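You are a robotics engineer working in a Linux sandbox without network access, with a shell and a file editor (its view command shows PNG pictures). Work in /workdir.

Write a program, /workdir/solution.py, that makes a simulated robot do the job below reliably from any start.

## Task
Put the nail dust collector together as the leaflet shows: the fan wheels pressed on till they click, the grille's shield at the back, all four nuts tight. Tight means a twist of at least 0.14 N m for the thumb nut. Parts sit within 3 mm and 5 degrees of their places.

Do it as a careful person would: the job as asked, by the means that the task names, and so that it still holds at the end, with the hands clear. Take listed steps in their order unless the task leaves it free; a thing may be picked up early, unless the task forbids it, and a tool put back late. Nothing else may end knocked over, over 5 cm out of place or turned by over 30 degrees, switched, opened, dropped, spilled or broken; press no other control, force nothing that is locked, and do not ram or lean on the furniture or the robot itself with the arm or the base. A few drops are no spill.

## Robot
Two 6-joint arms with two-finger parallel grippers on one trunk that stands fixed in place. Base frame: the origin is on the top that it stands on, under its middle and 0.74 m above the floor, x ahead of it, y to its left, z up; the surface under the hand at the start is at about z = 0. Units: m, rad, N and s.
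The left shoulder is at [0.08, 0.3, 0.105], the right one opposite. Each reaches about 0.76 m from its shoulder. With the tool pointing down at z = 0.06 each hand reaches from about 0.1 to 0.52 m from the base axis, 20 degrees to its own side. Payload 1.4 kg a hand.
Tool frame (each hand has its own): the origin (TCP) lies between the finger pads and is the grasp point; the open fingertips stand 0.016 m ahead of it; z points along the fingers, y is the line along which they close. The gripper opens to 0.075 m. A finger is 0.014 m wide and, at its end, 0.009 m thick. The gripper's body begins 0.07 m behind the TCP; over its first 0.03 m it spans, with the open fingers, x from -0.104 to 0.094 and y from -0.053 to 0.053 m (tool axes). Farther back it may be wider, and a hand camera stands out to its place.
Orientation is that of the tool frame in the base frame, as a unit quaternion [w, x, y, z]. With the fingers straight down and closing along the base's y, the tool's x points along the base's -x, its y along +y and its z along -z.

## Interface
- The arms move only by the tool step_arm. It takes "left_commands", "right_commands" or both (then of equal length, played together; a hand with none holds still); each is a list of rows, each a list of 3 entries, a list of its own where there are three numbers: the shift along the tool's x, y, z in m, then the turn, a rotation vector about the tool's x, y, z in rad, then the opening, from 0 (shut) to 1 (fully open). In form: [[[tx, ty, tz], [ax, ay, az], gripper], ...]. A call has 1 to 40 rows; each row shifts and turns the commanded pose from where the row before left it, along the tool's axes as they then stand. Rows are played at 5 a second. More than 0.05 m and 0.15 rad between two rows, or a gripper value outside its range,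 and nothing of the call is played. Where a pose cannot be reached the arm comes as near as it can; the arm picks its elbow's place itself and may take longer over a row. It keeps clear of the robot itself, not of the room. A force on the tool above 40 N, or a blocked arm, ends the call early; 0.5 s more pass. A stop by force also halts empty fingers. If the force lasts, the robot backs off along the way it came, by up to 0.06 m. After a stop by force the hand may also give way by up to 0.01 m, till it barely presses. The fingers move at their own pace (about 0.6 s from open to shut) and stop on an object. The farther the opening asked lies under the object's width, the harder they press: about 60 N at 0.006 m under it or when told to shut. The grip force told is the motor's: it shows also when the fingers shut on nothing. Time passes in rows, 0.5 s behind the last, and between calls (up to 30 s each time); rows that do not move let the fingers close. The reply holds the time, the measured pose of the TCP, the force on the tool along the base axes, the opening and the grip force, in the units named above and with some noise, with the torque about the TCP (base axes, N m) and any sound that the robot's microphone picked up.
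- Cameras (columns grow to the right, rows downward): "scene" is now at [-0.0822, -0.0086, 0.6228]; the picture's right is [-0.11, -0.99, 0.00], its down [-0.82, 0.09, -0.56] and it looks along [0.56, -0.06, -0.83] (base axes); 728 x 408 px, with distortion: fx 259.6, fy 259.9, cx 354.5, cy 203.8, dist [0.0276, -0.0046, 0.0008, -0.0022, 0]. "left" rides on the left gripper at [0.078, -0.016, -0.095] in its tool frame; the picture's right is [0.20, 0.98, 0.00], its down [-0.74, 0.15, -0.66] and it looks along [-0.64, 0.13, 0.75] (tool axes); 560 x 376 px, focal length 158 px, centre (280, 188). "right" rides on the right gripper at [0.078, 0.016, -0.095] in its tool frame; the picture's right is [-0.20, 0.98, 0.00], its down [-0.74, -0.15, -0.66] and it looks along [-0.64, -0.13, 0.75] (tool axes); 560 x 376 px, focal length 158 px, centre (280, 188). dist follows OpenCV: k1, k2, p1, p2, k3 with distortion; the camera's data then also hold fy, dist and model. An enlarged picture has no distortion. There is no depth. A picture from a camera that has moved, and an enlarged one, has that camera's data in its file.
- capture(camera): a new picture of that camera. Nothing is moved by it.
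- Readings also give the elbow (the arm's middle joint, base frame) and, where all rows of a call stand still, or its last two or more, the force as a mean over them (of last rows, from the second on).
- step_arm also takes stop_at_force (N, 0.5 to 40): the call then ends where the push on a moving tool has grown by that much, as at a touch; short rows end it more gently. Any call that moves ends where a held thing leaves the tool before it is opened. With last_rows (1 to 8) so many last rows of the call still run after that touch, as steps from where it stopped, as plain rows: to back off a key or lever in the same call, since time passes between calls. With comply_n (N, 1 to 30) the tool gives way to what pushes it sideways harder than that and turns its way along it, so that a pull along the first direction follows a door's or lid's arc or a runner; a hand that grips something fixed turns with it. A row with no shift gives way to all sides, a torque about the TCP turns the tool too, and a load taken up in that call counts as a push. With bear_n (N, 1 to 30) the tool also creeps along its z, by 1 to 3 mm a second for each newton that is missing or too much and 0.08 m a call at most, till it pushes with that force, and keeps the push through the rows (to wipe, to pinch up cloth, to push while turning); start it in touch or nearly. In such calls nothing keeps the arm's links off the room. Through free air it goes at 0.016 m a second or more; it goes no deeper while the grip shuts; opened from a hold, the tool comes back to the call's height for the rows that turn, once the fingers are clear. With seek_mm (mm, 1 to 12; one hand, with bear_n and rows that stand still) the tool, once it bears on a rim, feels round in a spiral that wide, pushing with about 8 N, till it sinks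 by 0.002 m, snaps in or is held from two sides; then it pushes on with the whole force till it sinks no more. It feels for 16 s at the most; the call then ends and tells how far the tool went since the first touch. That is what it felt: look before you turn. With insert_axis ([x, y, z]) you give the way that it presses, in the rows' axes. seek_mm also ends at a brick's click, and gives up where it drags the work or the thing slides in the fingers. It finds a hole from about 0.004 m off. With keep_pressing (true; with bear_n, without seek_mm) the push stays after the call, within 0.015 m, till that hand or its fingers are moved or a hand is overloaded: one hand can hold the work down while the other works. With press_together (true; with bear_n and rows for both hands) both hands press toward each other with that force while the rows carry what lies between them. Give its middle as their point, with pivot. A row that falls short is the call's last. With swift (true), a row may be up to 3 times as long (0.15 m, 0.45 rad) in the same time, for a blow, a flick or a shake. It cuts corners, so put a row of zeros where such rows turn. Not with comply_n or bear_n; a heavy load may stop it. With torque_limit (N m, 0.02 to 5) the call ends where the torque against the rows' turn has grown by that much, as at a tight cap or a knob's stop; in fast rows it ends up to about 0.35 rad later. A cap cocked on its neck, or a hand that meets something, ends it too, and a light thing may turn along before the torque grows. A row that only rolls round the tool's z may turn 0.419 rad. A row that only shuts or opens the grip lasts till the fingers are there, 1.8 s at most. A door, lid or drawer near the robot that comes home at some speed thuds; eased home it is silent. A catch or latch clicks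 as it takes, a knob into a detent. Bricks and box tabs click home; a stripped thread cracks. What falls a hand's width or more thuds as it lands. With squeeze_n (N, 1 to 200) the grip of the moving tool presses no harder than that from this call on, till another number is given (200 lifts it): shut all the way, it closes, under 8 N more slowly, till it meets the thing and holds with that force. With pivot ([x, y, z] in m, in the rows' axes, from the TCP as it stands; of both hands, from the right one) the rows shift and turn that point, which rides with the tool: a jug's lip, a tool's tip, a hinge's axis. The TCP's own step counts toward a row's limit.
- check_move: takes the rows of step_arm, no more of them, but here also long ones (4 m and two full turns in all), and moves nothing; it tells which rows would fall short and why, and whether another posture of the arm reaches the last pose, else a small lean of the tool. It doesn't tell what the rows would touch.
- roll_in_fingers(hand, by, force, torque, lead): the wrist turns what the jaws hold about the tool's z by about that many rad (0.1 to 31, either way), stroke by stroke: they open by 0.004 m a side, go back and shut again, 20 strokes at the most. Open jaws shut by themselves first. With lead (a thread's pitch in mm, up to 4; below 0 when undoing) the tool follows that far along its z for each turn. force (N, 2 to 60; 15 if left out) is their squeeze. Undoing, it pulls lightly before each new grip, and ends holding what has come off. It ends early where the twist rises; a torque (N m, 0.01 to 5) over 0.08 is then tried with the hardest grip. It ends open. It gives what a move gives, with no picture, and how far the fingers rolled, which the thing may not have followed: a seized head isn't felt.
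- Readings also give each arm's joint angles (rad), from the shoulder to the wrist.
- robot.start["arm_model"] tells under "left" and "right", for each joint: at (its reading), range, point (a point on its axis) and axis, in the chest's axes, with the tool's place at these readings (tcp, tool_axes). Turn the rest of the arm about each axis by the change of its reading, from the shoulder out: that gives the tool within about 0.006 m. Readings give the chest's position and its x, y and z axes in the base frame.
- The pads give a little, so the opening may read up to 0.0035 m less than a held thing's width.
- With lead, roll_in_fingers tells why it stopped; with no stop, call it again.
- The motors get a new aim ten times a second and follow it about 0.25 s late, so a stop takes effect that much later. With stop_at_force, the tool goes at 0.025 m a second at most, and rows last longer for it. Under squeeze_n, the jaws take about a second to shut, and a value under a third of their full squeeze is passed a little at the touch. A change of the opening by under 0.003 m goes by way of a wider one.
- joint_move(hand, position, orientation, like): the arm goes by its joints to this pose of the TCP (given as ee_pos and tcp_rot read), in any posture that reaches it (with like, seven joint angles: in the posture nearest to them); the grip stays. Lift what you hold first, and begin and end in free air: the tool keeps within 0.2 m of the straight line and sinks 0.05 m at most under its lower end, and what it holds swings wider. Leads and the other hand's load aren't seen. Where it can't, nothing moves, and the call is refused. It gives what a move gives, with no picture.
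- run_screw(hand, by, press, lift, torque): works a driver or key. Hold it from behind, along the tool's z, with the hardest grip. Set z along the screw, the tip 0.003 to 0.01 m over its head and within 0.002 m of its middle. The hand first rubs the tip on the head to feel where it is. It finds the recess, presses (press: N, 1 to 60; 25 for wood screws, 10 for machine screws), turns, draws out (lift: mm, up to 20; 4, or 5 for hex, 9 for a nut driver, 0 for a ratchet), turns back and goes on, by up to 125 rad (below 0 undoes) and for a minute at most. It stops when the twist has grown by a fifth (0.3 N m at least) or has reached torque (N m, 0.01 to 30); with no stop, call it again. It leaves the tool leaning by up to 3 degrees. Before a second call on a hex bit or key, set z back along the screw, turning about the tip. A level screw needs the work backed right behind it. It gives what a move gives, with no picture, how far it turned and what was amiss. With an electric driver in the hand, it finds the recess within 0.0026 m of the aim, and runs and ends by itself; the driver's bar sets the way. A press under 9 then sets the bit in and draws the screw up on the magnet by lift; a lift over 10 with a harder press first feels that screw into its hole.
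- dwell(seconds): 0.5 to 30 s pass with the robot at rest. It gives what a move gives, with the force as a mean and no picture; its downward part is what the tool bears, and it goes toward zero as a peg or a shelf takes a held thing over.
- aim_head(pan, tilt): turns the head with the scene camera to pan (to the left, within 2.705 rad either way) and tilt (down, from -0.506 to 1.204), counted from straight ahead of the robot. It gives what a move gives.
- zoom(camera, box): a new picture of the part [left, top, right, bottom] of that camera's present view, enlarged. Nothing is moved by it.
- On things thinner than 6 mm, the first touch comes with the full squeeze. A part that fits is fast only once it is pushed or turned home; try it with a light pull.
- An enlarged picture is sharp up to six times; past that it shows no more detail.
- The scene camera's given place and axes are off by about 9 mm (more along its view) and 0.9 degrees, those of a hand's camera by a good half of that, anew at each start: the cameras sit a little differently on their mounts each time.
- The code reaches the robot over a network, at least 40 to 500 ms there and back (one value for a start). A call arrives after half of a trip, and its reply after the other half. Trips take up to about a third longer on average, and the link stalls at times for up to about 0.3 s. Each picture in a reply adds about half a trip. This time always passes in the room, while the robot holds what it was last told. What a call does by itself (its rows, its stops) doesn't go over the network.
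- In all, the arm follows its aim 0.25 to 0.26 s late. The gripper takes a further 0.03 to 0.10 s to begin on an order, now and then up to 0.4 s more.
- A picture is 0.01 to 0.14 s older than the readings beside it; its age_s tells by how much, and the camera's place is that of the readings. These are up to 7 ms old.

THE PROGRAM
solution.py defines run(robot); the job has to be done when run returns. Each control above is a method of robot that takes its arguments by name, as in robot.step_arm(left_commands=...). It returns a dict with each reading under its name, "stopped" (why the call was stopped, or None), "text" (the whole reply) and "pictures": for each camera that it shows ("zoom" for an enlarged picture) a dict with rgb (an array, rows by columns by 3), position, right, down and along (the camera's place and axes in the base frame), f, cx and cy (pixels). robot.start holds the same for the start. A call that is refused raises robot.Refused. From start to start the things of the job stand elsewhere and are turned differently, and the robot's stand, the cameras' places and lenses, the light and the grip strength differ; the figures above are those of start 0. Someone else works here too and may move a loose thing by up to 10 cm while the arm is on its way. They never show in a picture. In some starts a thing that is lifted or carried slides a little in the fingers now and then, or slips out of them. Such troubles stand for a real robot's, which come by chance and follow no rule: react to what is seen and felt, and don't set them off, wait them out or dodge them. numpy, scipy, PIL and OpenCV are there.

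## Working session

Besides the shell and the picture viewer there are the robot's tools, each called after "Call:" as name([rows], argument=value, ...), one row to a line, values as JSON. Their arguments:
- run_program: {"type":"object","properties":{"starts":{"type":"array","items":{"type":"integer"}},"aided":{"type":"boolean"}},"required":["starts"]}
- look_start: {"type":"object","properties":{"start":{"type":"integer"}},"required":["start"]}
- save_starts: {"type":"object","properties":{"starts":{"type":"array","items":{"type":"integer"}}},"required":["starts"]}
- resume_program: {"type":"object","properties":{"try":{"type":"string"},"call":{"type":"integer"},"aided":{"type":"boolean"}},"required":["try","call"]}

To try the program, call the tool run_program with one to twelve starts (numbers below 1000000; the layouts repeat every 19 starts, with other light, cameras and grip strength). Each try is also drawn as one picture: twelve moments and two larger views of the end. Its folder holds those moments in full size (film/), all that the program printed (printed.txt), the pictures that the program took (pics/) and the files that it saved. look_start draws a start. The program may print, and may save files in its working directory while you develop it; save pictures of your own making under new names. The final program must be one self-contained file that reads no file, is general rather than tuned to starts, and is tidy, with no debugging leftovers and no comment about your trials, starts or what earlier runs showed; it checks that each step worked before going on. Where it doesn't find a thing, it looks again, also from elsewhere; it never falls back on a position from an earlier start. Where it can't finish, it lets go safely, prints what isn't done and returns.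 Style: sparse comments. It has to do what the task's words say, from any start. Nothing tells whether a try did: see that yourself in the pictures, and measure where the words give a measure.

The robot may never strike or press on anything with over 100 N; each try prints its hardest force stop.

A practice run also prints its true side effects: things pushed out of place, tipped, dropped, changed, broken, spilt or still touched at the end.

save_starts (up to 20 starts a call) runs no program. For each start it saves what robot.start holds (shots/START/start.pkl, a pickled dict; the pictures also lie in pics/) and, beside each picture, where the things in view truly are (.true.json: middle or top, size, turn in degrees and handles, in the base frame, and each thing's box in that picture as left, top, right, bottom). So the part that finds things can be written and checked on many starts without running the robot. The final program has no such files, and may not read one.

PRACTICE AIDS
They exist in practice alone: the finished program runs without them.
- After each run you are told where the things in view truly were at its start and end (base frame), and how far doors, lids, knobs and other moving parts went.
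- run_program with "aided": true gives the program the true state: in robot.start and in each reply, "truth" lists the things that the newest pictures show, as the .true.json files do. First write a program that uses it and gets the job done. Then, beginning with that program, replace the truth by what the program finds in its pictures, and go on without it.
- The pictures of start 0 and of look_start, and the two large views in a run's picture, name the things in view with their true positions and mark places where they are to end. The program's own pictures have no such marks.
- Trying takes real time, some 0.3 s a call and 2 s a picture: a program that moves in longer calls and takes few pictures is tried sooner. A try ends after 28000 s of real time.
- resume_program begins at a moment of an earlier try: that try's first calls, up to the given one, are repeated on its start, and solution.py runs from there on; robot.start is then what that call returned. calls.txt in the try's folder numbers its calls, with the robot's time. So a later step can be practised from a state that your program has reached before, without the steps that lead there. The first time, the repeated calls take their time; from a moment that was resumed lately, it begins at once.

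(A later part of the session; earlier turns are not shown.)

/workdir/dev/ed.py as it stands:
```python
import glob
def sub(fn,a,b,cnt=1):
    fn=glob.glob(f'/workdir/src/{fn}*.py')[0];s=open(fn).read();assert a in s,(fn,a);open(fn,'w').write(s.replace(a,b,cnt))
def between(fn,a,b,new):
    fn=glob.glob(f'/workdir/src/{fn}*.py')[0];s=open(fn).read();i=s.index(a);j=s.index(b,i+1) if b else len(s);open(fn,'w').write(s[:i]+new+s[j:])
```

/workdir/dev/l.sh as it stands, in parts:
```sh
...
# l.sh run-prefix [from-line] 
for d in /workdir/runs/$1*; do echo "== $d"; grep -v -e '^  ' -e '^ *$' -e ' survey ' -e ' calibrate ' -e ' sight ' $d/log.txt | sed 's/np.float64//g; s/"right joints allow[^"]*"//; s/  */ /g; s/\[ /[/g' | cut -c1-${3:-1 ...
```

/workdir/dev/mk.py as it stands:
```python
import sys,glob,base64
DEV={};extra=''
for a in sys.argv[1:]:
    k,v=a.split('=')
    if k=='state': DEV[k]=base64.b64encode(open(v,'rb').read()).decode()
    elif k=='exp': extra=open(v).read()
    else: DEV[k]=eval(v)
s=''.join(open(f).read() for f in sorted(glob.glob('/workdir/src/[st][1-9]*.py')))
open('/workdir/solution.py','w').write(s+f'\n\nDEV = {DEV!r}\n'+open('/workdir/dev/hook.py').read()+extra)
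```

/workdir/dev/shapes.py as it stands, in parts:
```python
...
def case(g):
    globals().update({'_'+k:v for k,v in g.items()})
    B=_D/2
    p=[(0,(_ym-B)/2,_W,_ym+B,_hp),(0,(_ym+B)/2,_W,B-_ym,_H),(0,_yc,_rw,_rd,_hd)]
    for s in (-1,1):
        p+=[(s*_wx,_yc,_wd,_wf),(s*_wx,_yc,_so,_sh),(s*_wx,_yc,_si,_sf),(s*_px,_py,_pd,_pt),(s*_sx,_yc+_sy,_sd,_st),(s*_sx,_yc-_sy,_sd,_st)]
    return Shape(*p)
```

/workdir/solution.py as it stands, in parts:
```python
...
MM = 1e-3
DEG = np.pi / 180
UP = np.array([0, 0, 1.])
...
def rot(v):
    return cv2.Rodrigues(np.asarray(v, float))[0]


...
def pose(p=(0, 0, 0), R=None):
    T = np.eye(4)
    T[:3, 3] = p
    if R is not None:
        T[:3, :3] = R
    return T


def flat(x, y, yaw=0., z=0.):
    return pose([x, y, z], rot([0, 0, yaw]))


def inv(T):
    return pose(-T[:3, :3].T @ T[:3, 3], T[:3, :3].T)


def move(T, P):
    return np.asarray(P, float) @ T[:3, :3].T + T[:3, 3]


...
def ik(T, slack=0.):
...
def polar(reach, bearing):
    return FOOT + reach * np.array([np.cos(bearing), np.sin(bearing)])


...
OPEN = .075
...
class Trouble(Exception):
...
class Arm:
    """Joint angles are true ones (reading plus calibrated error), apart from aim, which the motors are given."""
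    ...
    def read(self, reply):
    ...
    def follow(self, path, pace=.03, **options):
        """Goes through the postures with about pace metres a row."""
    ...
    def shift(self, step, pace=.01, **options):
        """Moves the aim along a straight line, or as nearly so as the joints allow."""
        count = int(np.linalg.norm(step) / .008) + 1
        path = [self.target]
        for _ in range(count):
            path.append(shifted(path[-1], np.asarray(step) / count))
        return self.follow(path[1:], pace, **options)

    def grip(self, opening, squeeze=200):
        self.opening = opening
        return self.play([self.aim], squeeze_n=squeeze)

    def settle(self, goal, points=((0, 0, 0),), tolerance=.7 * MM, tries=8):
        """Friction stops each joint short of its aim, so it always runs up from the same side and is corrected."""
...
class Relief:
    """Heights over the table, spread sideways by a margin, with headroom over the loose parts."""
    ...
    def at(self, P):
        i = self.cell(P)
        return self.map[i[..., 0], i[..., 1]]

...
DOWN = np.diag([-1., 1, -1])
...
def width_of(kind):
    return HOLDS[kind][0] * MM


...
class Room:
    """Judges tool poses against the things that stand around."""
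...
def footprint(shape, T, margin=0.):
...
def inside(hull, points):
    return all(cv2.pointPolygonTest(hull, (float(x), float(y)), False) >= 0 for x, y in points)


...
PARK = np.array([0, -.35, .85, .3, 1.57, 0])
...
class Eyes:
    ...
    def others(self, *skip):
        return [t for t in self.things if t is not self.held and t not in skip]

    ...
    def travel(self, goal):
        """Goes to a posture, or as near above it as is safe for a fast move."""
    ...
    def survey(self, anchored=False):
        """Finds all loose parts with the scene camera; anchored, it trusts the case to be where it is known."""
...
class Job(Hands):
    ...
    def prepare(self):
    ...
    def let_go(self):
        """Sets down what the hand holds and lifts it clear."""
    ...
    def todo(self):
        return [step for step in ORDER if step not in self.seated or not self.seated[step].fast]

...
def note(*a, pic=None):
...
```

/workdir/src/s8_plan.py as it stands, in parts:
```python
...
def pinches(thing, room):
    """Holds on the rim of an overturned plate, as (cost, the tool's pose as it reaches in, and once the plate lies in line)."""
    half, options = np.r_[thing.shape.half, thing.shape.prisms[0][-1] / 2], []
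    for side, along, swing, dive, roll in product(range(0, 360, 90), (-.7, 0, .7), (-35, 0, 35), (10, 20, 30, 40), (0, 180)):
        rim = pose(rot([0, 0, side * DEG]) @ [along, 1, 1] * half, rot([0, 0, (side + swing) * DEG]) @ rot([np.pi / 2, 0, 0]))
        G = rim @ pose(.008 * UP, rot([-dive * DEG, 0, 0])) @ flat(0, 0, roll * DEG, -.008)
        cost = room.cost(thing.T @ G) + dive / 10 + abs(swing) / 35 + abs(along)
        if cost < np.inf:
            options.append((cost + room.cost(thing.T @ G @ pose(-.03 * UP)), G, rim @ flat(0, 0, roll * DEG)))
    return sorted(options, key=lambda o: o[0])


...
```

```bash
cd /workdir; cat > /tmp/p.py <<'E'
import sys; sys.path.insert(0,'/workdir/dev')
from ed import *
sub('s8',"G = rim @ pose(.008 * UP, rot([-dive * DEG, 0, 0]))","G = rim @ pose([0, -.003 * dive * DEG, .008], rot([-dive * DEG, 0, 0]))")
E
python3 /tmp/p.py; cat > dev/e24.py <<'E'


def experiment(job):
    global ORDER
    random = np.random.default_rng(int(job.robot.start['pictures']['scene']['rgb'].astype(np.int64).sum()))
    if random.random() < .42:
        steps = [('motor', 0), ('wheel', 0), ('guard', 0), ('filter', 0), ('rest', 0)]
        left = dict(wheel=2, guard=1, filter=1, rest=1, flip=0)
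    else:
        steps = [('guard', 0), ('filter', 1), ('grille', 0), ('rest', 0)]
        left = dict(guard=int(random.random() < .5), filter=1, grille=1, rest=1, flip=1)
    note('PLAN', steps, left)
    armed = [0]
    plain_play, plain_insert, plain_rows = Arm.play, Job.insert, Arm.rows
    def play(arm, aims, **options):
        if armed[0] and len(aims) > 7 and job.held is not None:
            armed[0] = 0
            k = min(int(len(aims) * random.uniform(.35, 1.05)), len(aims), 36)
            batch = [*aims[:k], *[aims[min(k + i, len(aims) - 1)] for i in range(2)]]
            rows = plain_rows(arm, batch, 0)
            for r in rows[-3:]: r[2] = min((width_of(job.held.kind) + .012) / OPEN, 1)
            arm.read(job.robot.step_arm(right_commands=rows)); arm.aim = arm.reading.copy() if arm.reply['stopped'] else batch[-1]
            T = arm.tool @ inv(job.grip)
            note('DROP', job.held.kind, k, len(aims), T[:3, 3] / MM, 'in case', (inv(job.case.T) @ T)[:3, 3] / MM)
            arm.opening = width_of(job.held.kind) + .012
            arm.shift(UP * .04); arm.grip(0)
            raise Trouble('dropped for a test')
        return plain_play(arm, aims, **options)
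    def flip(job):
        arm, thing = job.arm, job.held
        room = Room(job.others(), job.fixed, .02); options = []
        for reach, bearing, roll in product((.42, .46, .5, .54), np.arange(-.4, .5, .08), (1.57, -1.57)):
            T = pose([*polar(reach, bearing), .098], rot([0, 0, bearing]) @ rot([0, -100 * DEG, 0]) @ DOWN @ rot([0, 0, roll]))
            spot_ = flat(*polar(reach - .02, bearing))
            if inside(job.table, footprint(thing.shape, spot_, .03)) and not Relief(job.others(), job.fixed, .03).at(move(spot_, thing.shape.sole)).any():
                options.append((room.cost(T) + room.cost(T @ pose(-.05 * UP)) + 10 * reach, T))
        cost, T = min(options, key=lambda o: o[0], default=(np.inf, None))
        if cost == np.inf: return note('NO FLIP')
        arm.shift(UP * .03); job.travel(ik(T)); arm.settle(ik(T), tolerance=.004)
        arm.opening = .03; arm.follow([ik(T), ik(T @ pose(-.06 * UP), .1)], .03)
        note('DROP flip', T[:3, 3] / MM); arm.shift(UP * .06); arm.grip(0)
        raise Trouble('flipped for a test')
    def insert(self, seat, index):
        kind = self.held.kind
        if kind == 'filter' and left['flip']:
            left['flip'] = 0; flip(self)
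        if left.get(kind):
            left[kind] -= 1; armed[0] = 1
        try: return plain_insert(self, seat, index)
        finally: armed[0] = 0
    Arm.play, Job.insert = play, insert
    failed = []
    for step in steps:
        ORDER = [step]; real = 0
        while job.todo() and real < 3:
            try:
                if job.troubles: job.let_go()
                if not job.ready: job.prepare()
                else:
                    if job.troubles: job.survey()
                    job.step(*step)
                job.troubles, job.ghosts, job.refused = 0, [], []
            except Exception as trouble:
                note('TROUBLE', _tb.format_exc() if not isinstance(trouble, Trouble) else trouble)
                test = 'for a test' in str(trouble)
                job.troubles = 1 if test else job.troubles + 1; real += not test
        note('RESULT', step, 'FAILED' if job.todo() else 'ok', real)
        if job.todo():
            failed.append(step)
            break
    job.let_go(); job.travel(PARK)
    print('failed', failed)
E
python3 dev/mk.py limit=2000 exp=dev/e24.py; python3 -c "import ast;ast.parse(open('solution.py').read())"; mkdir -p bak/src_047; cp src/* bak/src_047
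```

```text
(no output)
```

Call:
run_program(starts=[20,21,24,26,27,28,29,30,31,32,33,34], aided=true)

```text
start 20: the program ran to its end; ended at 849 s after 567 calls; force stops 0; side effects: none; picture: runs/047_start20/film.png
truly, at the start (base frame, m): dust collector case middle [0.48, -0.216, 0.041], turned 142.0 degrees; pleated filter middle [0.565, -0.407, 0.011], turned 146.0 degrees; fan motor middle [0.332, -0.06, 0.014], turned 15.0 degrees; pleated filter middle [0.656, -0.507, 0.011], turned -151.0 degrees; fan guard middle [0.518, -0.565, 0.011], turned 131.0 degrees; top grille middle [0.345, -0.354, 0.014], turned 137.0 degrees; wrist rest middle [0.683, -0.349, 0.018], turned -55.0 degrees; fan wheel middle [0.171, -0.205, 0.008], turned 132.0 degrees; fan wheel middle [0.099, -0.039, 0.008], turned 136.0 degrees; thumb nut middle [0.39, -0.093, 0.008], turned 75.0 degrees; thumb nut middle [0.282, -0.213, 0.008], turned 42.0 degrees; thumb nut middle [0.304, 0.033, 0.008], turned 163.0 degrees; thumb nut middle [0.18, -0.008, 0.008], turned 98.0 degrees; bamboo tray middle [0.252, 0.426, 0.015], turned 45.0 degrees; dust collector leaflet middle [0.249, -0.604, 0.133], turned 134.0 degrees
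truly, at the end (base frame, m): dust collector case middle [0.317, -0.083, 0.041], turned 141.0 degrees; fan motor middle [0.143, -0.325, 0.014], turned -25.0 degrees; pleated filter middle [0.264, -0.08, 0.056], turned -39.0 degrees; fan motor middle [0.188, 0.07, 0.014], turned 60.0 degrees; pleated filter middle [0.656, -0.507, 0.011], turned -151.0 degrees; fan guard middle [0.298, -0.105, 0.053], turned -39.0 degrees; top grille middle [0.298, -0.107, 0.081], turned 141.0 degrees; wrist rest middle [0.352, -0.038, 0.063], turned 142.0 degrees; fan wheel middle [0.171, -0.205, 0.008], turned 132.0 degrees; fan wheel middle [0.099, -0.039, 0.008], turned 136.0 degrees; thumb nut middle [0.232, 0.12, 0.008], turned -60.0 degrees; thumb nut middle [0.282, -0.213, 0.008], turned 42.0 degrees; thumb nut middle [0.154, 0.124, 0.008], turned -108.0 degrees; thumb nut middle [0.18, -0.008, 0.008], turned 98.0 degrees; bamboo tray middle [0.252, 0.426, 0.015], turned 45.0 degrees
failed []

start 21: the program ran to its end; ended at 474 s after 301 calls; force stops 0; side effects: none; picture: runs/047_start21/film.png
truly, at the start (base frame, m): dust collector case middle [0.486, -0.269, 0.041], turned 143.0 degrees; fan motor middle [0.291, 0.009, 0.014], turned -33.0 degrees; pleated filter middle [0.548, -0.476, 0.011], turned 134.0 degrees; fan motor middle [0.264, -0.107, 0.014], turned -133.0 degrees; pleated filter middle [0.657, -0.524, 0.011], turned 145.0 degrees; fan guard middle [0.486, -0.584, 0.011], turned -54.0 degrees; top grille middle [0.317, -0.406, 0.014], turned 141.0 degrees; wrist rest middle [0.713, -0.428, 0.018], turned 135.0 degrees; fan wheel middle [0.19, -0.23, 0.008], turned -34.0 degrees; fan wheel middle [0.063, -0.103,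 0.008], turned -21.0 degrees; thumb nut middle [0.348, -0.121, 0.008], turned -135.0 degrees; thumb nut middle [0.403, -0.017, 0.008], turned 113.0 degrees; thumb nut middle [0.231, -0.154, 0.008], turned -58.0 degrees; thumb nut middle [0.171, -0.094, 0.008], turned 83.0 degrees; bamboo tray middle [0.288, 0.391, 0.015], turned 45.0 degrees; dust collector leaflet middle [0.242, -0.609, 0.133], turned 132.0 degrees
truly, at the end (base frame, m): dust collector case middle [0.391, -0.181, 0.041], turned 111.0 degrees; fan motor middle [0.291, 0.009, 0.014], turned -33.0 degrees; pleated filter middle [0.548, -0.476, 0.011], turned 134.0 degrees; fan motor middle [0.378, -0.233, 0.021], turned -88.0 degrees; pleated filter middle [0.657, -0.524, 0.011], turned 145.0 degrees; fan guard middle [0.486, -0.584, 0.011], turned -54.0 degrees; top grille middle [0.317, -0.406, 0.014], turned 141.0 degrees; wrist rest middle [0.713, -0.428, 0.018], turned 135.0 degrees; fan wheel middle [0.19, -0.23, 0.008], turned -34.0 degrees; fan wheel middle [0.347, -0.149, 0.02], turned 87.0 degrees; thumb nut middle [0.197, 0.046, 0.008], turned -89.0 degrees; thumb nut middle [0.403, -0.017, 0.008], turned 113.0 degrees; thumb nut middle [0.231, -0.154, 0.008], turned -58.0 degrees; thumb nut middle [0.171, -0.094, 0.008], turned 83.0 degrees; bamboo tray middle [0.288, 0.391, 0.015], turned 45.0 degrees
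failed [('wheel', 0)]

start 24: the program ran to its end; ended at 556 s after 402 calls; force stops 0; side effects: dc filter0 on the floor; picture: runs/047_start24/film.png
truly, at the start (base frame, m): dust collector case middle [0.542, -0.262, 0.041], turned 134.0 degrees; fan motor middle [0.195, 0.016, 0.014], turned -92.0 degrees; pleated filter middle [0.621, -0.45, 0.011], turned 84.0 degrees; fan motor middle [0.186, -0.192, 0.014], turned -61.0 degrees; pleated filter middle [0.697, -0.561, 0.011], turned 101.0 degrees; fan guard middle [0.575, -0.661, 0.011], turned -40.0 degrees; top grille middle [0.38, -0.424, 0.014], turned 144.0 degrees; wrist rest middle [0.736, -0.425, 0.018], turned -47.0 degrees; fan wheel middle [0.303, -0.247, 0.008], turned -61.0 degrees; fan wheel middle [0.276, -0.069, 0.008], turned 49.0 degrees; thumb nut middle [0.412, -0.166, 0.008], turned 49.0 degrees; thumb nut middle [0.325, -0.129, 0.008], turned -129.0 degrees; thumb nut middle [0.369, -0.057, 0.008], turned -12.0 degrees; thumb nut middle [0.426, -0.091, 0.008], turned -173.0 degrees; bamboo tray middle [0.323, 0.356, 0.015], turned 45.0 degrees; dust collector leaflet middle [0.298, -0.664, 0.133], turned 132.0 degrees
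truly, at the end (base frame, m): dust collector case middle [0.274, -0.042, 0.041], turned 140.0 degrees; fan motor middle [0.369, -0.279, 0.014], turned 176.0 degrees; fan motor middle [0.186, -0.192, 0.014], turned -61.0 degrees; pleated filter middle [0.697, -0.561, 0.011], turned 101.0 degrees; fan guard middle [0.255, -0.064, 0.053], turned 140.0 degrees; top grille middle [0.301, -0.391, 0.014], turned 140.0 degrees; wrist rest middle [0.736, -0.425, 0.018], turned -47.0 degrees; fan wheel middle [0.303, -0.247, 0.008], turned -61.0 degrees; fan wheel middle [0.136, 0.144, 0.008], turned 15.0 degrees; thumb nut middle [0.412, -0.166, 0.008], turned 49.0 degrees; thumb nut middle [0.424, -0.35, 0.008], turned 99.0 degrees; thumb nut middle [0.39, -0.326, 0.008], turned -100.0 degrees; thumb nut middle [0.426, -0.091, 0.008], turned -173.0 degrees; bamboo tray middle [0.323, 0.356, 0.015], turned 45.0 degrees
failed [('filter', 1)]

start 26: the program ran to its end; ended at 913 s after 476 calls; force stops 0; side effects: none; picture: runs/047_start26/film.png
truly, at the start (base frame, m): dust collector case middle [0.457, -0.222, 0.041], turned 135.0 degrees; fan motor middle [0.353, -0.077, 0.014], turned 26.0 degrees; pleated filter middle [0.55, -0.402, 0.011], turned 95.0 degrees; fan motor middle [0.081, -0.128, 0.014], turned -100.0 degrees; pleated filter middle [0.642, -0.491, 0.011], turned -137.0 degrees; fan guard middle [0.496, -0.557, 0.011], turned 130.0 degrees; top grille middle [0.337, -0.39, 0.014], turned 138.0 degrees; wrist rest middle [0.708, -0.358, 0.018], turned 145.0 degrees; fan wheel middle [0.202, -0.255, 0.008], turned -92.0 degrees; fan wheel middle [0.232, -0.044, 0.008], turned 146.0 degrees; thumb nut middle [0.41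, -0.038, 0.008], turned -77.0 degrees; thumb nut middle [0.369, -0.002, 0.008], turned -5.0 degrees; thumb nut middle [0.195, 0.03, 0.008], turned 167.0 degrees; thumb nut middle [0.298, 0.06, 0.008], turned -170.0 degrees; bamboo tray middle [0.252, 0.426, 0.015], turned 45.0 degrees; dust collector leaflet middle [0.255, -0.587, 0.133], turned 138.0 degrees
truly, at the end (base frame, m): dust collector case middle [0.32, -0.12, 0.041], turned 136.0 degrees; fan motor middle [0.229, 0.076, 0.014], turned 71.0 degrees; pleated filter middle [0.268, -0.111, 0.056], turned 137.0 degrees; fan motor middle [0.081, -0.128, 0.014], turned -100.0 degrees; pleated filter middle [0.642, -0.491, 0.011], turned -137.0 degrees; fan guard middle [0.299, -0.141, 0.053], turned -44.0 degrees; top grille middle [0.309, -0.271, 0.049], turned 139.0 degrees; wrist rest middle [0.708, -0.358, 0.018], turned 145.0 degrees; fan wheel middle [0.2, -0.259, 0.008], turned -91.0 degrees; fan wheel middle [0.163, -0.03, 0.008], turned 146.0 degrees; thumb nut middle [0.41, -0.038, 0.008], turned -77.0 degrees; thumb nut middle [0.369, -0.002, 0.008], turned -5.0 degrees; thumb nut middle [0.195, 0.03, 0.008], turned 167.0 degrees; thumb nut middle [0.298, 0.06, 0.008], turned -170.0 degrees; bamboo tray middle [0.252, 0.426, 0.015], turned 45.0 degrees
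failed [('grille', 0)]

start 27: the program ran to its end; ended at 1008 s after 680 calls; force stops 0; side effects: none; picture: runs/047_start27/film.png
truly, at the start (base frame, m): dust collector case middle [0.52, -0.307, 0.041], turned 137.0 degrees; fan motor middle [0.39, -0.166, 0.014], turned -129.0 degrees; pleated filter middle [0.617, -0.463, 0.011], turned 140.0 degrees; fan motor middle [0.462, -0.1, 0.014], turned 123.0 degrees; pleated filter middle [0.699, -0.568, 0.011], turned -93.0 degrees; fan guard middle [0.557, -0.622, 0.011], turned -44.0 degrees; top grille middle [0.362, -0.441, 0.014], turned 138.0 degrees; wrist rest middle [0.729, -0.427, 0.018], turned 134.0 degrees; fan wheel middle [0.211, -0.282, 0.008], turned 163.0 degrees; fan wheel middle [0.213, -0.086, 0.008], turned 33.0 degrees; thumb nut middle [0.301, -0.154, 0.008], turned -52.0 degrees; thumb nut middle [0.376, -0.219, 0.008], turned 123.0 degrees; thumb nut middle [0.344, -0.093, 0.008], turned 76.0 degrees; thumb nut middle [0.302, 0.061, 0.008], turned -175.0 degrees; bamboo tray middle [0.323, 0.356, 0.015], turned 45.0 degrees; dust collector leaflet middle [0.24, -0.62, 0.133], turned 131.0 degrees
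truly, at the end (base frame, m): dust collector case middle [0.259, -0.061, 0.041], turned 140.0 degrees; fan motor middle [0.39, -0.167, 0.014], turned -129.0 degrees; pleated filter middle [0.204, -0.055, 0.056], turned 140.0 degrees; fan motor middle [0.462, -0.1, 0.014], turned 123.0 degrees; pleated filter middle [0.699, -0.568, 0.011], turned -93.0 degrees; fan guard middle [0.24, -0.084, 0.053], turned 140.0 degrees; top grille middle [0.241, -0.083, 0.081], turned 140.0 degrees; wrist rest middle [0.294, -0.017, 0.063], turned 140.0 degrees; fan wheel middle [0.203, -0.287, 0.008], turned 162.0 degrees; fan wheel middle [0.13, 0.14, 0.008], turned -10.0 degrees; thumb nut middle [0.337, -0.284, 0.008], turned -60.0 degrees; thumb nut middle [0.377, -0.216, 0.008], turned 125.0 degrees; thumb nut middle [0.439, -0.146, 0.008], turned 137.0 degrees; thumb nut middle [0.302, 0.061, 0.008], turned -175.0 degrees; bamboo tray middle [0.323, 0.356, 0.015], turned 45.0 degrees
failed []

start 28: the program ran to its end; ended at 552 s after 472 calls; force stops 0; side effects: none; picture: runs/047_start28/film.png
truly, at the start (base frame, m): dust collector case middle [0.46, -0.202, 0.041], turned 135.0 degrees; fan motor middle [0.323, -0.098, 0.014], turned 157.0 degrees; pleated filter middle [0.563, -0.407, 0.011], turned 132.0 degrees; fan motor middle [0.212, 0.036, 0.014], turned -167.0 degrees; pleated filter middle [0.431, -0.486, 0.011], turned -36.0 degrees; fan guard middle [0.555, -0.597, 0.011], turned 112.0 degrees; top grille middle [0.305, -0.361, 0.014], turned 142.0 degrees; wrist rest middle [0.701, -0.38, 0.018], turned -25.0 degrees; fan wheel middle [0.196, -0.152, 0.008], turned 1.0 degrees; fan wheel middle [0.074, -0.113,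 0.008], turned -117.0 degrees; thumb nut middle [0.42, -0.042, 0.008], turned 62.0 degrees; thumb nut middle [0.341, -0.022, 0.008], turned 27.0 degrees; thumb nut middle [0.238, -0.017, 0.008], turned -145.0 degrees; thumb nut middle [0.286, 0.021, 0.008], turned 145.0 degrees; bamboo tray middle [0.252, 0.426, 0.015], turned 45.0 degrees; dust collector leaflet middle [0.212, -0.586, 0.133], turned 136.0 degrees
truly, at the end (base frame, m): dust collector case middle [0.365, -0.125, 0.041], turned 120.0 degrees; fan motor middle [0.165, 0.09, 0.014], turned -158.0 degrees; pleated filter middle [0.563, -0.407, 0.011], turned 132.0 degrees; fan motor middle [0.361, -0.178, 0.021], turned 72.0 degrees; pleated filter middle [0.431, -0.486, 0.011], turned -36.0 degrees; fan guard middle [0.555, -0.597, 0.011], turned 112.0 degrees; top grille middle [0.305, -0.361, 0.014], turned 142.0 degrees; wrist rest middle [0.701, -0.38, 0.018], turned -25.0 degrees; fan wheel middle [0.45, -0.296, 0.008], turned 74.0 degrees; fan wheel middle [0.082, -0.184, 0.008], turned -123.0 degrees; thumb nut middle [0.136, -0.023, 0.008], turned 18.0 degrees; thumb nut middle [0.255, 0.08, 0.008], turned 29.0 degrees; thumb nut middle [0.238, -0.017, 0.008], turned -145.0 degrees; thumb nut middle [0.286, 0.021, 0.008], turned 145.0 degrees; bamboo tray middle [0.252, 0.426, 0.015], turned 45.0 degrees
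failed [('wheel', 0)]

start 29: the program ran to its end; ended at 413 s after 273 calls; force stops 0; side effects: none; picture: runs/047_start29/film.png
truly, at the start (base frame, m): dust collector case middle [0.52, -0.291, 0.041], turned 139.0 degrees; fan motor middle [0.377, -0.029, 0.014], turned 145.0 degrees; pleated filter middle [0.606, -0.485, 0.011], turned 137.0 degrees; fan motor middle [0.413, -0.081, 0.014], turned 110.0 degrees; pleated filter middle [0.707, -0.567, 0.011], turned 154.0 degrees; fan guard middle [0.566, -0.709, 0.011], turned 65.0 degrees; top grille middle [0.406, -0.434, 0.014], turned 134.0 degrees; wrist rest middle [0.752, -0.429, 0.018], turned -57.0 degrees; fan wheel middle [0.275, -0.243, 0.008], turned -137.0 degrees; fan wheel middle [0.165, -0.15, 0.008], turned 71.0 degrees; thumb nut middle [0.364, -0.159, 0.008], turned 47.0 degrees; thumb nut middle [0.273, -0.133, 0.008], turned -16.0 degrees; thumb nut middle [0.231, -0.059, 0.008], turned -81.0 degrees; thumb nut middle [0.309, -0.003, 0.008], turned 110.0 degrees; bamboo tray middle [0.323, 0.356, 0.015], turned 45.0 degrees; dust collector leaflet middle [0.279, -0.563, 0.133], turned 135.0 degrees
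truly, at the end (base frame, m): dust collector case middle [0.254, -0.027, 0.041], turned 145.0 degrees; fan motor middle [0.413, -0.133, 0.014], turned -170.0 degrees; pleated filter middle [0.431, -0.266, 0.011], turned 60.0 degrees; fan motor middle [0.413, -0.081, 0.014], turned 110.0 degrees; pleated filter middle [0.707, -0.567, 0.011], turned 154.0 degrees; fan guard middle [0.606, -0.531, 0.011], turned 68.0 degrees; top grille middle [0.406, -0.434, 0.014], turned 134.0 degrees; wrist rest middle [0.752, -0.429, 0.018], turned -57.0 degrees; fan wheel middle [0.275, -0.243, 0.008], turned -137.0 degrees; fan wheel middle [0.165, -0.15, 0.008], turned 71.0 degrees; thumb nut middle [0.364, -0.159, 0.008], turned 47.0 degrees; thumb nut middle [0.342, -0.215, 0.008], turned -16.0 degrees; thumb nut middle [0.268, -0.332, 0.008], turned -127.0 degrees; thumb nut middle [0.312, -0.312, 0.008], turned 154.0 degrees; bamboo tray middle [0.323, 0.356, 0.015], turned 45.0 degrees
failed [('guard', 0)]

start 30: the program ran to its end; ended at 463 s after 302 calls; force stops 0; side effects: none; picture: runs/047_start30/film.png
truly, at the start (base frame, m): dust collector case middle [0.548, -0.313, 0.041], turned -130.0 degrees; fan motor middle [0.24, -0.114, 0.014], turned -11.0 degrees; fan motor middle [0.408, -0.161, 0.014], turned 57.0 degrees; pleated filter middle [0.735, -0.559, 0.011], turned 126.0 degrees; fan guard middle [0.58, -0.663, 0.011], turned -115.0 degrees; top grille middle [0.388, -0.443, 0.014], turned 139.0 degrees; wrist rest middle [0.767, -0.435, 0.018], turned -60.0 degrees; fan wheel middle [0.296, -0.275, 0.008], turned -73.0 degrees; fan wheel middle [0.151, -0.194, 0.008], turned -176.0 degrees; thumb nut middle [0.438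, -0.11, 0.008], turned -127.0 degrees; thumb nut middle [0.33, -0.134, 0.008], turned -79.0 degrees; thumb nut middle [0.374, -0.063, 0.008], turned 146.0 degrees; thumb nut middle [0.335, -0.017, 0.008], turned 72.0 degrees; bamboo tray middle [0.323, 0.356, 0.015], turned 45.0 degrees; dust collector leaflet middle [0.223, -0.578, 0.133], turned 126.0 degrees
truly, at the end (base frame, m): dust collector case middle [0.255, -0.026, 0.041], turned 145.0 degrees; fan motor middle [0.382, -0.231, 0.014], turned -55.0 degrees; pleated filter middle [0.621, -0.459, 0.011], turned 145.0 degrees; fan motor middle [0.493, -0.17, 0.014], turned 60.0 degrees; pleated filter middle [0.735, -0.559, 0.011], turned 126.0 degrees; fan guard middle [0.58, -0.663, 0.011], turned -115.0 degrees; top grille middle [0.388, -0.443, 0.014], turned 139.0 degrees; wrist rest middle [0.767, -0.435, 0.018], turned -60.0 degrees; fan wheel middle [0.296, -0.275, 0.008], turned -73.0 degrees; fan wheel middle [0.151, -0.194, 0.008], turned -176.0 degrees; thumb nut middle [0.438, -0.11, 0.008], turned -127.0 degrees; thumb nut middle [0.452, -0.17, 0.008], turned -78.0 degrees; thumb nut middle [0.444, -0.218, 0.008], turned 145.0 degrees; thumb nut middle [-0.232, -0.314, 0.011], turned -5.0 degrees; bamboo tray middle [0.323, 0.356, 0.015], turned 45.0 degrees
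failed [('guard', 0)]

start 31: the program ran to its end; ended at 457 s after 299 calls; force stops 0; side effects: none; picture: runs/047_start31/film.png
truly, at the start (base frame, m): dust collector case middle [0.491, -0.278, 0.041], turned 130.0 degrees; fan motor middle [0.332, -0.036, 0.014], turned -11.0 degrees; pleated filter middle [0.498, -0.528, 0.011], turned -71.0 degrees; fan motor middle [0.563, -0.149, 0.014], turned -74.0 degrees; pleated filter middle [0.672, -0.54, 0.011], turned 147.0 degrees; fan guard middle [0.585, -0.693, 0.011], turned -139.0 degrees; top grille middle [0.366, -0.4, 0.014], turned 137.0 degrees; wrist rest middle [0.702, -0.4, 0.018], turned 136.0 degrees; fan wheel middle [0.214, -0.234, 0.008], turned 28.0 degrees; fan wheel middle [0.09, -0.144, 0.008], turned -34.0 degrees; thumb nut middle [0.295, -0.21, 0.008], turned 33.0 degrees; thumb nut middle [0.34, -0.168, 0.008], turned 171.0 degrees; thumb nut middle [0.395, -0.111, 0.008], turned 31.0 degrees; thumb nut middle [0.232, -0.146, 0.008], turned -137.0 degrees; bamboo tray middle [0.323, 0.356, 0.015], turned 45.0 degrees; dust collector leaflet middle [0.237, -0.573, 0.133], turned 139.0 degrees
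truly, at the end (base frame, m): dust collector case middle [0.265, -0.012, 0.041], turned 145.0 degrees; fan motor middle [0.286, -0.265, 0.014], turned -11.0 degrees; pleated filter middle [0.41, -0.148, 0.011], turned 143.0 degrees; fan motor middle [0.563, -0.149, 0.014], turned -74.0 degrees; pleated filter middle [0.672, -0.54, 0.011], turned 147.0 degrees; fan guard middle [0.248, -0.036, 0.053], turned -35.0 degrees; top grille middle [0.366, -0.4, 0.014], turned 137.0 degrees; wrist rest middle [0.702, -0.4, 0.018], turned 136.0 degrees; fan wheel middle [0.214, -0.234, 0.008], turned 28.0 degrees; fan wheel middle [0.09, -0.144, 0.008], turned -34.0 degrees; thumb nut middle [0.295, -0.21, 0.008], turned 33.0 degrees; thumb nut middle [0.34, -0.168, 0.008], turned 171.0 degrees; thumb nut middle [0.394, -0.112, 0.008], turned 29.0 degrees; thumb nut middle [0.232, -0.146, 0.008], turned -137.0 degrees; bamboo tray middle [0.323, 0.356, 0.015], turned 45.0 degrees
failed [('filter', 1)]

start 32: the program ran to its end; ended at 1174 s after 633 calls; force stops 0; side effects: none; picture: runs/047_start32/film.png
truly, at the start (base frame, m): dust collector case middle [0.518, -0.317, 0.041], turned 136.0 degrees; fan motor middle [0.293, -0.269, 0.014], turned -33.0 degrees; pleated filter middle [0.642, -0.514, 0.011], turned 33.0 degrees; fan motor middle [0.524, -0.134, 0.014], turned 141.0 degrees; pleated filter middle [0.739, -0.58, 0.011], turned -61.0 degrees; fan guard middle [0.556, -0.623, 0.011], turned 155.0 degrees; top grille middle [0.373, -0.44, 0.014], turned 135.0 degrees; wrist rest middle [0.775, -0.434, 0.018], turned 125.0 degrees; fan wheel middle [0.201, -0.287, 0.008], turned 147.0 degrees; fan wheel middle [0.137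, -0.182, 0.008], turned 128.0 degrees; thumb nut middle [0.385, -0.19, 0.008], turned 179.0 degrees; thumb nut middle [0.475, -0.16, 0.008], turned -76.0 degrees; thumb nut middle [0.204, -0.102, 0.008], turned 131.0 degrees; thumb nut middle [0.39, -0.054, 0.008], turned 131.0 degrees; bamboo tray middle [0.323, 0.356, 0.015], turned 45.0 degrees; dust collector leaflet middle [0.202, -0.54, 0.133], turned 134.0 degrees
truly, at the end (base frame, m): dust collector case middle [0.281, -0.042, 0.041], turned 139.0 degrees; fan motor middle [0.294, -0.28, 0.014], turned -29.0 degrees; pleated filter middle [0.23, -0.036, 0.056], turned 139.0 degrees; fan motor middle [0.524, -0.134, 0.014], turned 141.0 degrees; pleated filter middle [0.739, -0.58, 0.011], turned -61.0 degrees; fan guard middle [0.262, -0.065, 0.053], turned 139.0 degrees; top grille middle [0.363, -0.218, 0.044], turned -171.0 degrees; wrist rest middle [0.775, -0.434, 0.018], turned 125.0 degrees; fan wheel middle [0.201, -0.287, 0.008], turned 147.0 degrees; fan wheel middle [0.137, -0.182, 0.008], turned 128.0 degrees; thumb nut middle [0.385, -0.19, 0.008], turned 179.0 degrees; thumb nut middle [0.475, -0.16, 0.008], turned -76.0 degrees; thumb nut middle [0.345, -0.215, 0.008], turned 35.0 degrees; thumb nut middle [0.452, -0.064, 0.008], turned 132.0 degrees; bamboo tray middle [0.323, 0.356, 0.015], turned 45.0 degrees
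failed [('grille', 0)]

start 33: the program ran to its end; ended at 562 s after 416 calls; force stops 0; side effects: dc filter0 on the floor; picture: runs/047_start33/film.png
truly, at the start (base frame, m): dust collector case middle [0.469, -0.226, 0.041], turned 133.0 degrees; fan motor middle [0.206, -0.113, 0.014], turned 93.0 degrees; pleated filter middle [0.554, -0.407, 0.011], turned 163.0 degrees; fan motor middle [0.274, -0.181, 0.014], turned -69.0 degrees; pleated filter middle [0.659, -0.499, 0.011], turned -52.0 degrees; fan guard middle [0.532, -0.581, 0.011], turned 120.0 degrees; top grille middle [0.337, -0.4, 0.014], turned 129.0 degrees; wrist rest middle [0.691, -0.36, 0.018], turned 120.0 degrees; fan wheel middle [0.154, -0.18, 0.008], turned 146.0 degrees; fan wheel middle [0.255, 0.022, 0.008], turned 43.0 degrees; thumb nut middle [0.33, -0.114, 0.008], turned 41.0 degrees; thumb nut middle [0.381, -0.099, 0.008], turned -66.0 degrees; thumb nut middle [0.324, -0.05, 0.008], turned -58.0 degrees; thumb nut middle [0.232, 0.133, 0.008], turned -48.0 degrees; bamboo tray middle [0.252, 0.426, 0.015], turned 45.0 degrees; dust collector leaflet middle [0.231, -0.583, 0.133], turned 139.0 degrees
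truly, at the end (base frame, m): dust collector case middle [0.365, -0.126, 0.041], turned 121.0 degrees; fan motor middle [0.206, -0.113, 0.014], turned 93.0 degrees; fan motor middle [0.182, 0.066, 0.014], turned -24.0 degrees; pleated filter middle [0.659, -0.499, 0.011], turned -52.0 degrees; fan guard middle [0.339, -0.14, 0.053], turned 121.0 degrees; top grille middle [0.337, -0.4, 0.014], turned 129.0 degrees; wrist rest middle [0.691, -0.36, 0.018], turned 120.0 degrees; fan wheel middle [0.154, -0.18, 0.008], turned 146.0 degrees; fan wheel middle [0.255, 0.022, 0.008], turned 43.0 degrees; thumb nut middle [0.137, -0.022, 0.008], turned 41.0 degrees; thumb nut middle [0.437, -0.392, 0.008], turned 68.0 degrees; thumb nut middle [0.196, -0.001, 0.008], turned -57.0 degrees; thumb nut middle [0.232, 0.133, 0.008], turned -48.0 degrees; bamboo tray middle [0.252, 0.426, 0.015], turned 45.0 degrees
failed [('filter', 1)]

start 34: the program ran to its end; ended at 875 s after 511 calls; force stops 0; side effects: none; picture: runs/047_start34/film.png
truly, at the start (base frame, m): dust collector case middle [0.539, -0.298, 0.041], turned 138.0 degrees; fan motor middle [0.334, -0.225, 0.014], turned -37.0 degrees; pleated filter middle [0.687, -0.483, 0.011], turned -48.0 degrees; fan motor middle [0.217, -0.22, 0.014], turned -24.0 degrees; pleated filter middle [0.744, -0.596, 0.011], turned 150.0 degrees; fan guard middle [0.605, -0.701, 0.011], turned 146.0 degrees; top grille middle [0.417, -0.479, 0.014], turned 124.0 degrees; wrist rest middle [0.787, -0.444, 0.018], turned 135.0 degrees; fan wheel middle [0.295, -0.329, 0.008], turned 177.0 degrees; fan wheel middle [0.238, -0.082, 0.008], turned -149.0 degrees; thumb nut middle [0.43, -0.192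, 0.008], turned -53.0 degrees; thumb nut middle [0.373, -0.151, 0.008], turned -24.0 degrees; thumb nut middle [0.402, -0.065, 0.008], turned 76.0 degrees; thumb nut middle [0.311, -0.158, 0.008], turned 174.0 degrees; bamboo tray middle [0.323, 0.356, 0.015], turned 45.0 degrees; dust collector leaflet middle [0.296, -0.646, 0.133], turned 135.0 degrees
truly, at the end (base frame, m): dust collector case middle [0.251, -0.028, 0.041], turned 145.0 degrees; fan motor middle [0.269, -0.078, 0.021], turned -88.0 degrees; pleated filter middle [0.38, -0.141, 0.013], turned 132.0 degrees; fan motor middle [0.217, -0.22, 0.014], turned -24.0 degrees; pleated filter middle [0.744, -0.596, 0.011], turned 150.0 degrees; fan guard middle [0.233, -0.053, 0.053], turned -35.0 degrees; top grille middle [0.294, -0.388, 0.014], turned 140.0 degrees; wrist rest middle [0.787, -0.444, 0.018], turned 135.0 degrees; fan wheel middle [0.269, -0.078, 0.033], turned -65.0 degrees; fan wheel middle [0.453, -0.126, 0.008], turned 170.0 degrees; thumb nut middle [0.43, -0.192, 0.008], turned -53.0 degrees; thumb nut middle [0.358, -0.172, 0.008], turned -63.0 degrees; thumb nut middle [0.402, -0.065, 0.008], turned 76.0 degrees; thumb nut middle [0.361, -0.338, 0.008], turned 136.0 degrees; bamboo tray middle [0.323, 0.356, 0.015], turned 45.0 degrees
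failed [('filter', 0)]
```

```bash
cd /workdir; cp -al runs/047_* keep/ 2>/dev/null; for r in runs/047_*; do echo "== $r"; grep -E "TROUBLE|DROP|RESULT|NO FLIP|examine|turn over|pinched|Error" $r/log.txt | sed 's/np.float64//g; s/  */ /g; s/\[ /[/g' | awk '!(/examine/ && (n++%2))' | cut -c1-125; done
```

```text
== runs/047_start20
161 227s DROP guard 15 29 [468.5 -231.6 114.9] in case [-211.1 21.3 114.9] 
163 230s TROUBLE dropped for a test 
184 255s examine guard 0.82 [502.5 -291. 0. ] [507. -295. -3.] 1 #19
221 302s RESULT ('guard', 0) ok 0 
230 316s NO FLIP 
234 323s DROP filter 18 24 [317.1 -89. 89.6] in case [-4.6 1.8 89.6] 
236 326s TROUBLE dropped for a test 
257 351s examine filter 0.63 [318.3 -88.7 64.8] [364.9 -108. 73.2] 10 #32
282 399s examine filter 0.78 [428.2 -249.5 -0. ] [426.9 -250.4 -1.9] 3 #35
324 460s RESULT ('filter', 1) ok 0 
342 481s DROP grille 10 11 [291.6 -103. 101.6] in case [6.6 30.3 101.6] 
344 484s TROUBLE dropped for a test 
365 519s examine grille 0.69 [292.4 -103.4 64.8] [317.3 -140.5 75.4] 4 #52
390 576s examine grille 0.81 [390. -309.1 0. ] [390.2 -310.7 -2.2] 1 #55
439 663s RESULT ('grille', 0) ok 0 
469 708s DROP rest 8 12 [393.3 -64.3 92.1] in case [-48.8 -61.4 92.1] 
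471 711s TROUBLE dropped for a test 
492 737s examine rest 0.88 [493. -145.3 -0. ] [462. -151.1 27.1] 18 #75
517 780s examine rest 0.64 [427.6 -248.3 0. ] [427.2 -253.5 1.3] 4 #78
561 839s RESULT ('rest', 0) ok 0 
== runs/047_start21
161 261s RESULT ('motor', 0) ok 0 
206 318s DROP wheel 9 11 [374. -229. 84.2] in case [-38.2 31.1 84.2] 
208 321s TROUBLE dropped for a test 
229 352s examine wheel 0.51 [374.3 -229. 41.4] [375.4 -233.1 22.2] 2 #29
243 382s TROUBLE the fingers missed the wheel 
264 413s examine wheel 0.53 [368.4 -230.6 23.8] [376.6 -239.5 14.9] 4 #34
274 428s TROUBLE the fingers missed the wheel 
295 461s examine wheel 0.49 [379.8 -238.3 11.3] [376.2 -240.7 12.9] 4 #38
295 461s TROUBLE there is no room for the wheel 
295 461s RESULT ('wheel', 0) FAILED 3 
== runs/047_start24
209 298s DROP guard 10 25 [461.8 -248.3 81.1] in case [-274.8 35.2 81.1] 
211 300s TROUBLE dropped for a test 
232 326s examine guard 0.83 [489.4 -317.1 0. ] [484.2 -314.9 7.7] 7 #25
281 392s RESULT ('guard', 0) ok 0 
300 422s NO FLIP 
304 430s DROP filter 15 19 [268.8 -50.5 93.7] in case [-0.7 7.9 93.7] 
306 432s TROUBLE dropped for a test 
327 457s examine filter 0.61 [268.5 -50.7 64.8] [288.9 -98.9 44.9] 3 #46
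336 469s TROUBLE the fingers missed the filter 
357 496s examine filter 0.56 [287.5 -100.1 43.5] [286.4 -98.8 43.5] 1 #50
366 507s TROUBLE the fingers missed the filter 
387 533s examine filter 0.62 [288. -98.2 42.8] [285.8 -98.4 48.3] 3 #54
396 546s TROUBLE the fingers missed the filter 
396 546s RESULT ('filter', 1) FAILED 3 
== runs/047_start26
54 99s TROUBLE the fingers missed the wheel 
100 172s examine wheel 0.78 [158.2 -34.1 0. ] [158.6 -32. 1.1] 1 #13
185 324s DROP guard 16 25 [388.4 -195.3 107.6] in case [-101.9 5.5 107.6] 
187 327s TROUBLE dropped for a test 
208 361s examine guard 0.82 [438.4 -238.9 0. ] [441.2 -240.9 -2.4] 1 #25
263 447s RESULT ('guard', 0) ok 1 
272 462s NO FLIP 
276 471s DROP filter 16 16 [259.9 -109.5 86.7] in case [49.3 29.9 86.7] 
278 474s TROUBLE dropped for a test 
299 507s examine filter 0.77 [260.1 -110.4 64.8] [280.4 -113. 67.9] 3 #44
324 558s examine filter 0.81 [433.2 -286.4 -0. ] [431.8 -286.6 -2. ] 2 #47
360 620s RESULT ('filter', 1) ok 0 
378 647s DROP grille 8 11 [305.9 -150.6 100.5] in case [-12. 30.8 100.5] 
380 650s TROUBLE dropped for a test 
401 692s examine grille 0.59 [306.2 -150.5 68. ] [300.2 -144.8 59.9] 3 #64
410 734s TROUBLE the fingers missed the grille 
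431 776s examine grille 0.63 [299. -142.6 61.5] [299.3 -144.3 63.4] 1 #68
440 817s TROUBLE the fingers missed the grille 
461 860s examine grille 0.65 [298.7 -142.5 63.9] [299. -143.7 63.4] 1 #72
470 902s TROUBLE the fingers missed the grille 
470 902s RESULT ('grille', 0) FAILED 3 
== runs/047_start27
186 270s DROP guard 9 25 [450.3 -269.7 82.5] in case [-279.8 36.8 82.5] 
188 272s TROUBLE dropped for a test 
209 299s examine guard 0.26 [449.3 -270.4 3. ] [476.1 -316.7 14.5] 11 #22
221 318s examine guard 0.7 [446.9 -375.6 27.1] [460.2 -376. 16. ] 12 #25
229 333s examine guard 0.76 [462.4 -375.1 15.7] [460.5 -376.7 15.5] 12 #27
254 373s examine guard 0.9 [489.8 -276.3 0. ] [488.3 -278. -2.5] 0 #30
303 436s RESULT ('guard', 0) ok 0 
322 466s NO FLIP 
326 472s DROP filter 8 18 [401.5 -169.4 94.2] in case [-178.6 -7.1 94.2] 
328 475s TROUBLE dropped for a test 
349 502s examine filter 0.88 [442. -246.5 0. ] [444.4 -245.9 -0.2] 0 #51
415 595s RESULT ('filter', 1) ok 0 
434 620s DROP grille 8 16 [319.4 -155.5 111.1] in case [-106.7 35.5 111.1] 
436 623s TROUBLE dropped for a test 
457 649s examine grille 0.89 [360.4 -250.9 0. ] [361.2 -250.3 14.7] 1 #79
482 706s examine grille 0.88 [410.2 -278.1 0. ] [410.2 -277. 8.4] 6 #82
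519 782s RESULT ('grille', 0) ok 0 
549 832s DROP rest 9 16 [406.9 -98.8 91.2] in case [-137.2 -62.3 91.2] 
551 835s TROUBLE dropped for a test 
572 860s examine rest 0.71 [467.3 -181.7 0. ] [461.4 -180.1 18.2] 7 #103
598 902s examine rest 0.69 [430.5 -303.6 0. ] [429.7 -304. 1.8] 5 #106
674 997s RESULT ('rest', 0) ok 0 
== runs/047_start28
185 295s RESULT ('motor', 0) ok 0 
199 317s DROP wheel 10 11 [358.6 -171.9 101.2] in case [-36.4 29.7 101.2] 
201 320s TROUBLE dropped for a test 
222 350s examine wheel 0.8 [359.3 -172.2 41.4] [353.9 -154.7 38.8] 3 #29
247 392s examine wheel 0.89 [451.6 -296.6 0. ] [449.6 -296.9 -4.6] 2 #32
263 414s TROUBLE the fingers missed the wheel 
284 445s examine wheel 0.88 [82.3 -182. 0. ] [83.9 -180. -1.2] 2 #36
370 445s TROUBLE the wheel is out of reach 
466 501s TROUBLE the wheel is out of reach 
466 501s RESULT ('wheel', 0) FAILED 3 
== runs/047_start29
241 366s TROUBLE there is no room for the grille 
254 382s TROUBLE there is no room for the grille 
267 398s TROUBLE there is no room for the grille 
267 398s RESULT ('guard', 0) FAILED 3 
== runs/047_start30
139 206s TROUBLE the case slipped out 
248 358s examine guard 0.55 [249. -62.4 77.6] [237.5 -54.3 41.8] 1 #29
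256 376s examine guard 0.51 [237.6 -54.4 41.8] [238. -54.4 42.9] 0 #31
265 395s TROUBLE the fingers missed the guard 
286 425s examine guard 0.66 [237.8 -53.7 43.7] [237.3 -49.5 93.7] 165 #35
286 425s turn over 8.3 [[-253. 803.3 -539.1]
295 451s pinched 0.0 
296 452s TROUBLE the guard slipped out 
296 452s RESULT ('guard', 0) FAILED 3 
== runs/047_start31
183 282s RESULT ('guard', 0) ok 0 
196 305s NO FLIP 
200 314s DROP filter 19 24 [288.1 -31. 100.5] in case [-27.9 0.7 100.5] 
202 317s TROUBLE dropped for a test 
223 346s examine filter 0.6 [288.2 -32. 64.8] [285.3 -65.5 45.4] 3 #30
232 359s TROUBLE the fingers missed the filter 
253 389s examine filter 0.61 [286.3 -65.5 44.5] [283.9 -70.6 48. ] 0 #34
262 402s TROUBLE the fingers missed the filter 
283 432s examine filter 0.64 [284.2 -65.4 49.3] [286.2 -66.3 38.7] 1 #38
293 445s TROUBLE the fingers missed the filter 
293 445s RESULT ('filter', 1) FAILED 3 
== runs/047_start32
58 103s TROUBLE the fingers missed the nut 
112 199s examine nut 0.7 [444.2 -65.1 0. ] [446.8 -64.5 1.5] 0 #13
260 429s RESULT ('guard', 0) ok 1 
283 469s NO FLIP 
287 474s DROP filter 7 19 [439.2 -211.7 90.9] in case [-229.9 18.4 90.9] 
289 477s TROUBLE dropped for a test 
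319 514s examine filter 0.24 [438.9 -212. 3. ] [398.9 -262.9 37.8] 159 #40
331 530s examine filter 0.69 [473.6 -305.4 2.9] [470.3 -297.9 2.7] 1 #43
431 692s TROUBLE the filter did not go in 
458 724s examine filter 0.76 [467.5 -294.8 0. ] [466.9 -292.3 2. ] 1 #78
494 780s RESULT ('filter', 1) ok 1 
512 802s DROP grille 8 15 [328.4 -117.9 107.8] in case [-85.1 20.3 107.8] 
514 805s TROUBLE dropped for a test 
538 848s examine grille 0.36 [323.8 -120.1 64.8] [303.6 -181.9 76.6] 169 #95
550 897s examine grille 0.27 [305.2 -212. 73.9] [370.5 -218.7 95.6] 169 #98
558 933s examine grille 0.5 [373.3 -204.4 64.6] [379.9 -224.2 78.7] 169 #100
566 968s examine grille 0.47 [380.8 -221.6 51. ] [380.6 -226.7 84.8] 166 #102
566 968s turn over 6.2 [[600.9 -466.8 -648.8]
576 1017s pinched 0.0 
577 1018s TROUBLE the grille slipped out 
600 1059s examine grille 0.58 [351.3 -213.9 19.7] [358.7 -213. 30.2] 39 #106
600 1059s TROUBLE there is no room for the grille 
626 1128s examine grille 0.72 [360.3 -221.6 27.1] [358.8 -213.8 31.7] 40 #109
626 1128s TROUBLE there is no room for the grille 
626 1128s RESULT ('grille', 0) FAILED 3 
== runs/047_start33
198 274s DROP guard 6 18 [483.1 -365.5 89.4] in case [-265. 18.4 89.4] 
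200 276s TROUBLE dropped for a test 
221 303s examine guard 0.72 [479.3 -455.2 0. ] [482.7 -465.2 7.5] 8 #24
300 405s RESULT ('guard', 0) ok 0 
309 417s NO FLIP 
313 424s DROP filter 16 19 [329.1 -100.5 90.7] in case [39.5 17.6 90.7] 
315 427s TROUBLE dropped for a test 
336 456s examine filter 0.47 [328.8 -100.3 64.8] [317.4 -105.6 66.6] 3 #51
350 471s TROUBLE the fingers missed the filter 
371 499s examine filter 0.5 [313.5 -97.5 61.6] [314.3 -95.6 58. ] 0 #56
380 512s TROUBLE the fingers missed the filter 
401 542s examine filter 0.63 [312.3 -96.8 53.1] [317.2 -102.5 42.5] 3 #60
410 552s TROUBLE the fingers missed the filter 
410 552s RESULT ('filter', 1) FAILED 3 
== runs/047_start34
164 277s RESULT ('motor', 0) ok 0 
176 296s DROP wheel 7 11 [292.3 -120. 107.5] in case [-84.6 49.4 107.5] 
178 298s TROUBLE dropped for a test 
199 331s examine wheel 0.86 [306.8 -197.7 0. ] [306.8 -195.4 -2.6] 1 #26
211 362s DROP wheel 23 27 [275.7 -97.5 102.9] in case [-57.5 40.6 102.9] 
213 365s TROUBLE dropped for a test 
234 400s examine wheel 0.66 [276.4 -98. 64.8] [270.8 -80.2 26.2] 2 #31
259 442s examine wheel 0.86 [325.8 -244.5 0. ] [324.6 -243.8 -2.9] 1 #34
288 489s RESULT ('wheel', 0) ok 0 
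330 563s DROP guard 11 25 [390.8 -227.9 96.9] in case [-227.2 83.4 96.9] 
332 566s TROUBLE dropped for a test 
353 598s examine guard 0.84 [435.2 -300.5 0. ] [427.8 -294.2 7.9] 6 #50
395 664s RESULT ('guard', 0) ok 0 
417 707s DROP filter 13 16 [286.2 -80.9 102.8] in case [-57.5 21.8 102.8] 
419 710s TROUBLE dropped for a test 
440 742s examine filter 0.63 [287. -80.6 64.8] [269.3 -80.4 48. ] 6 #71
449 766s TROUBLE the fingers missed the filter 
470 799s examine filter 0.63 [273.1 -81.4 48. ] [269.1 -83.5 41.4] 6 #75
479 820s TROUBLE the fingers missed the filter 
500 853s examine filter 0.6 [272.9 -82.1 41.1] [268.6 -83.1 50.5] 3 #79
505 861s TROUBLE there is no room for the filter 
505 861s RESULT ('filter', 0) FAILED 3 
```

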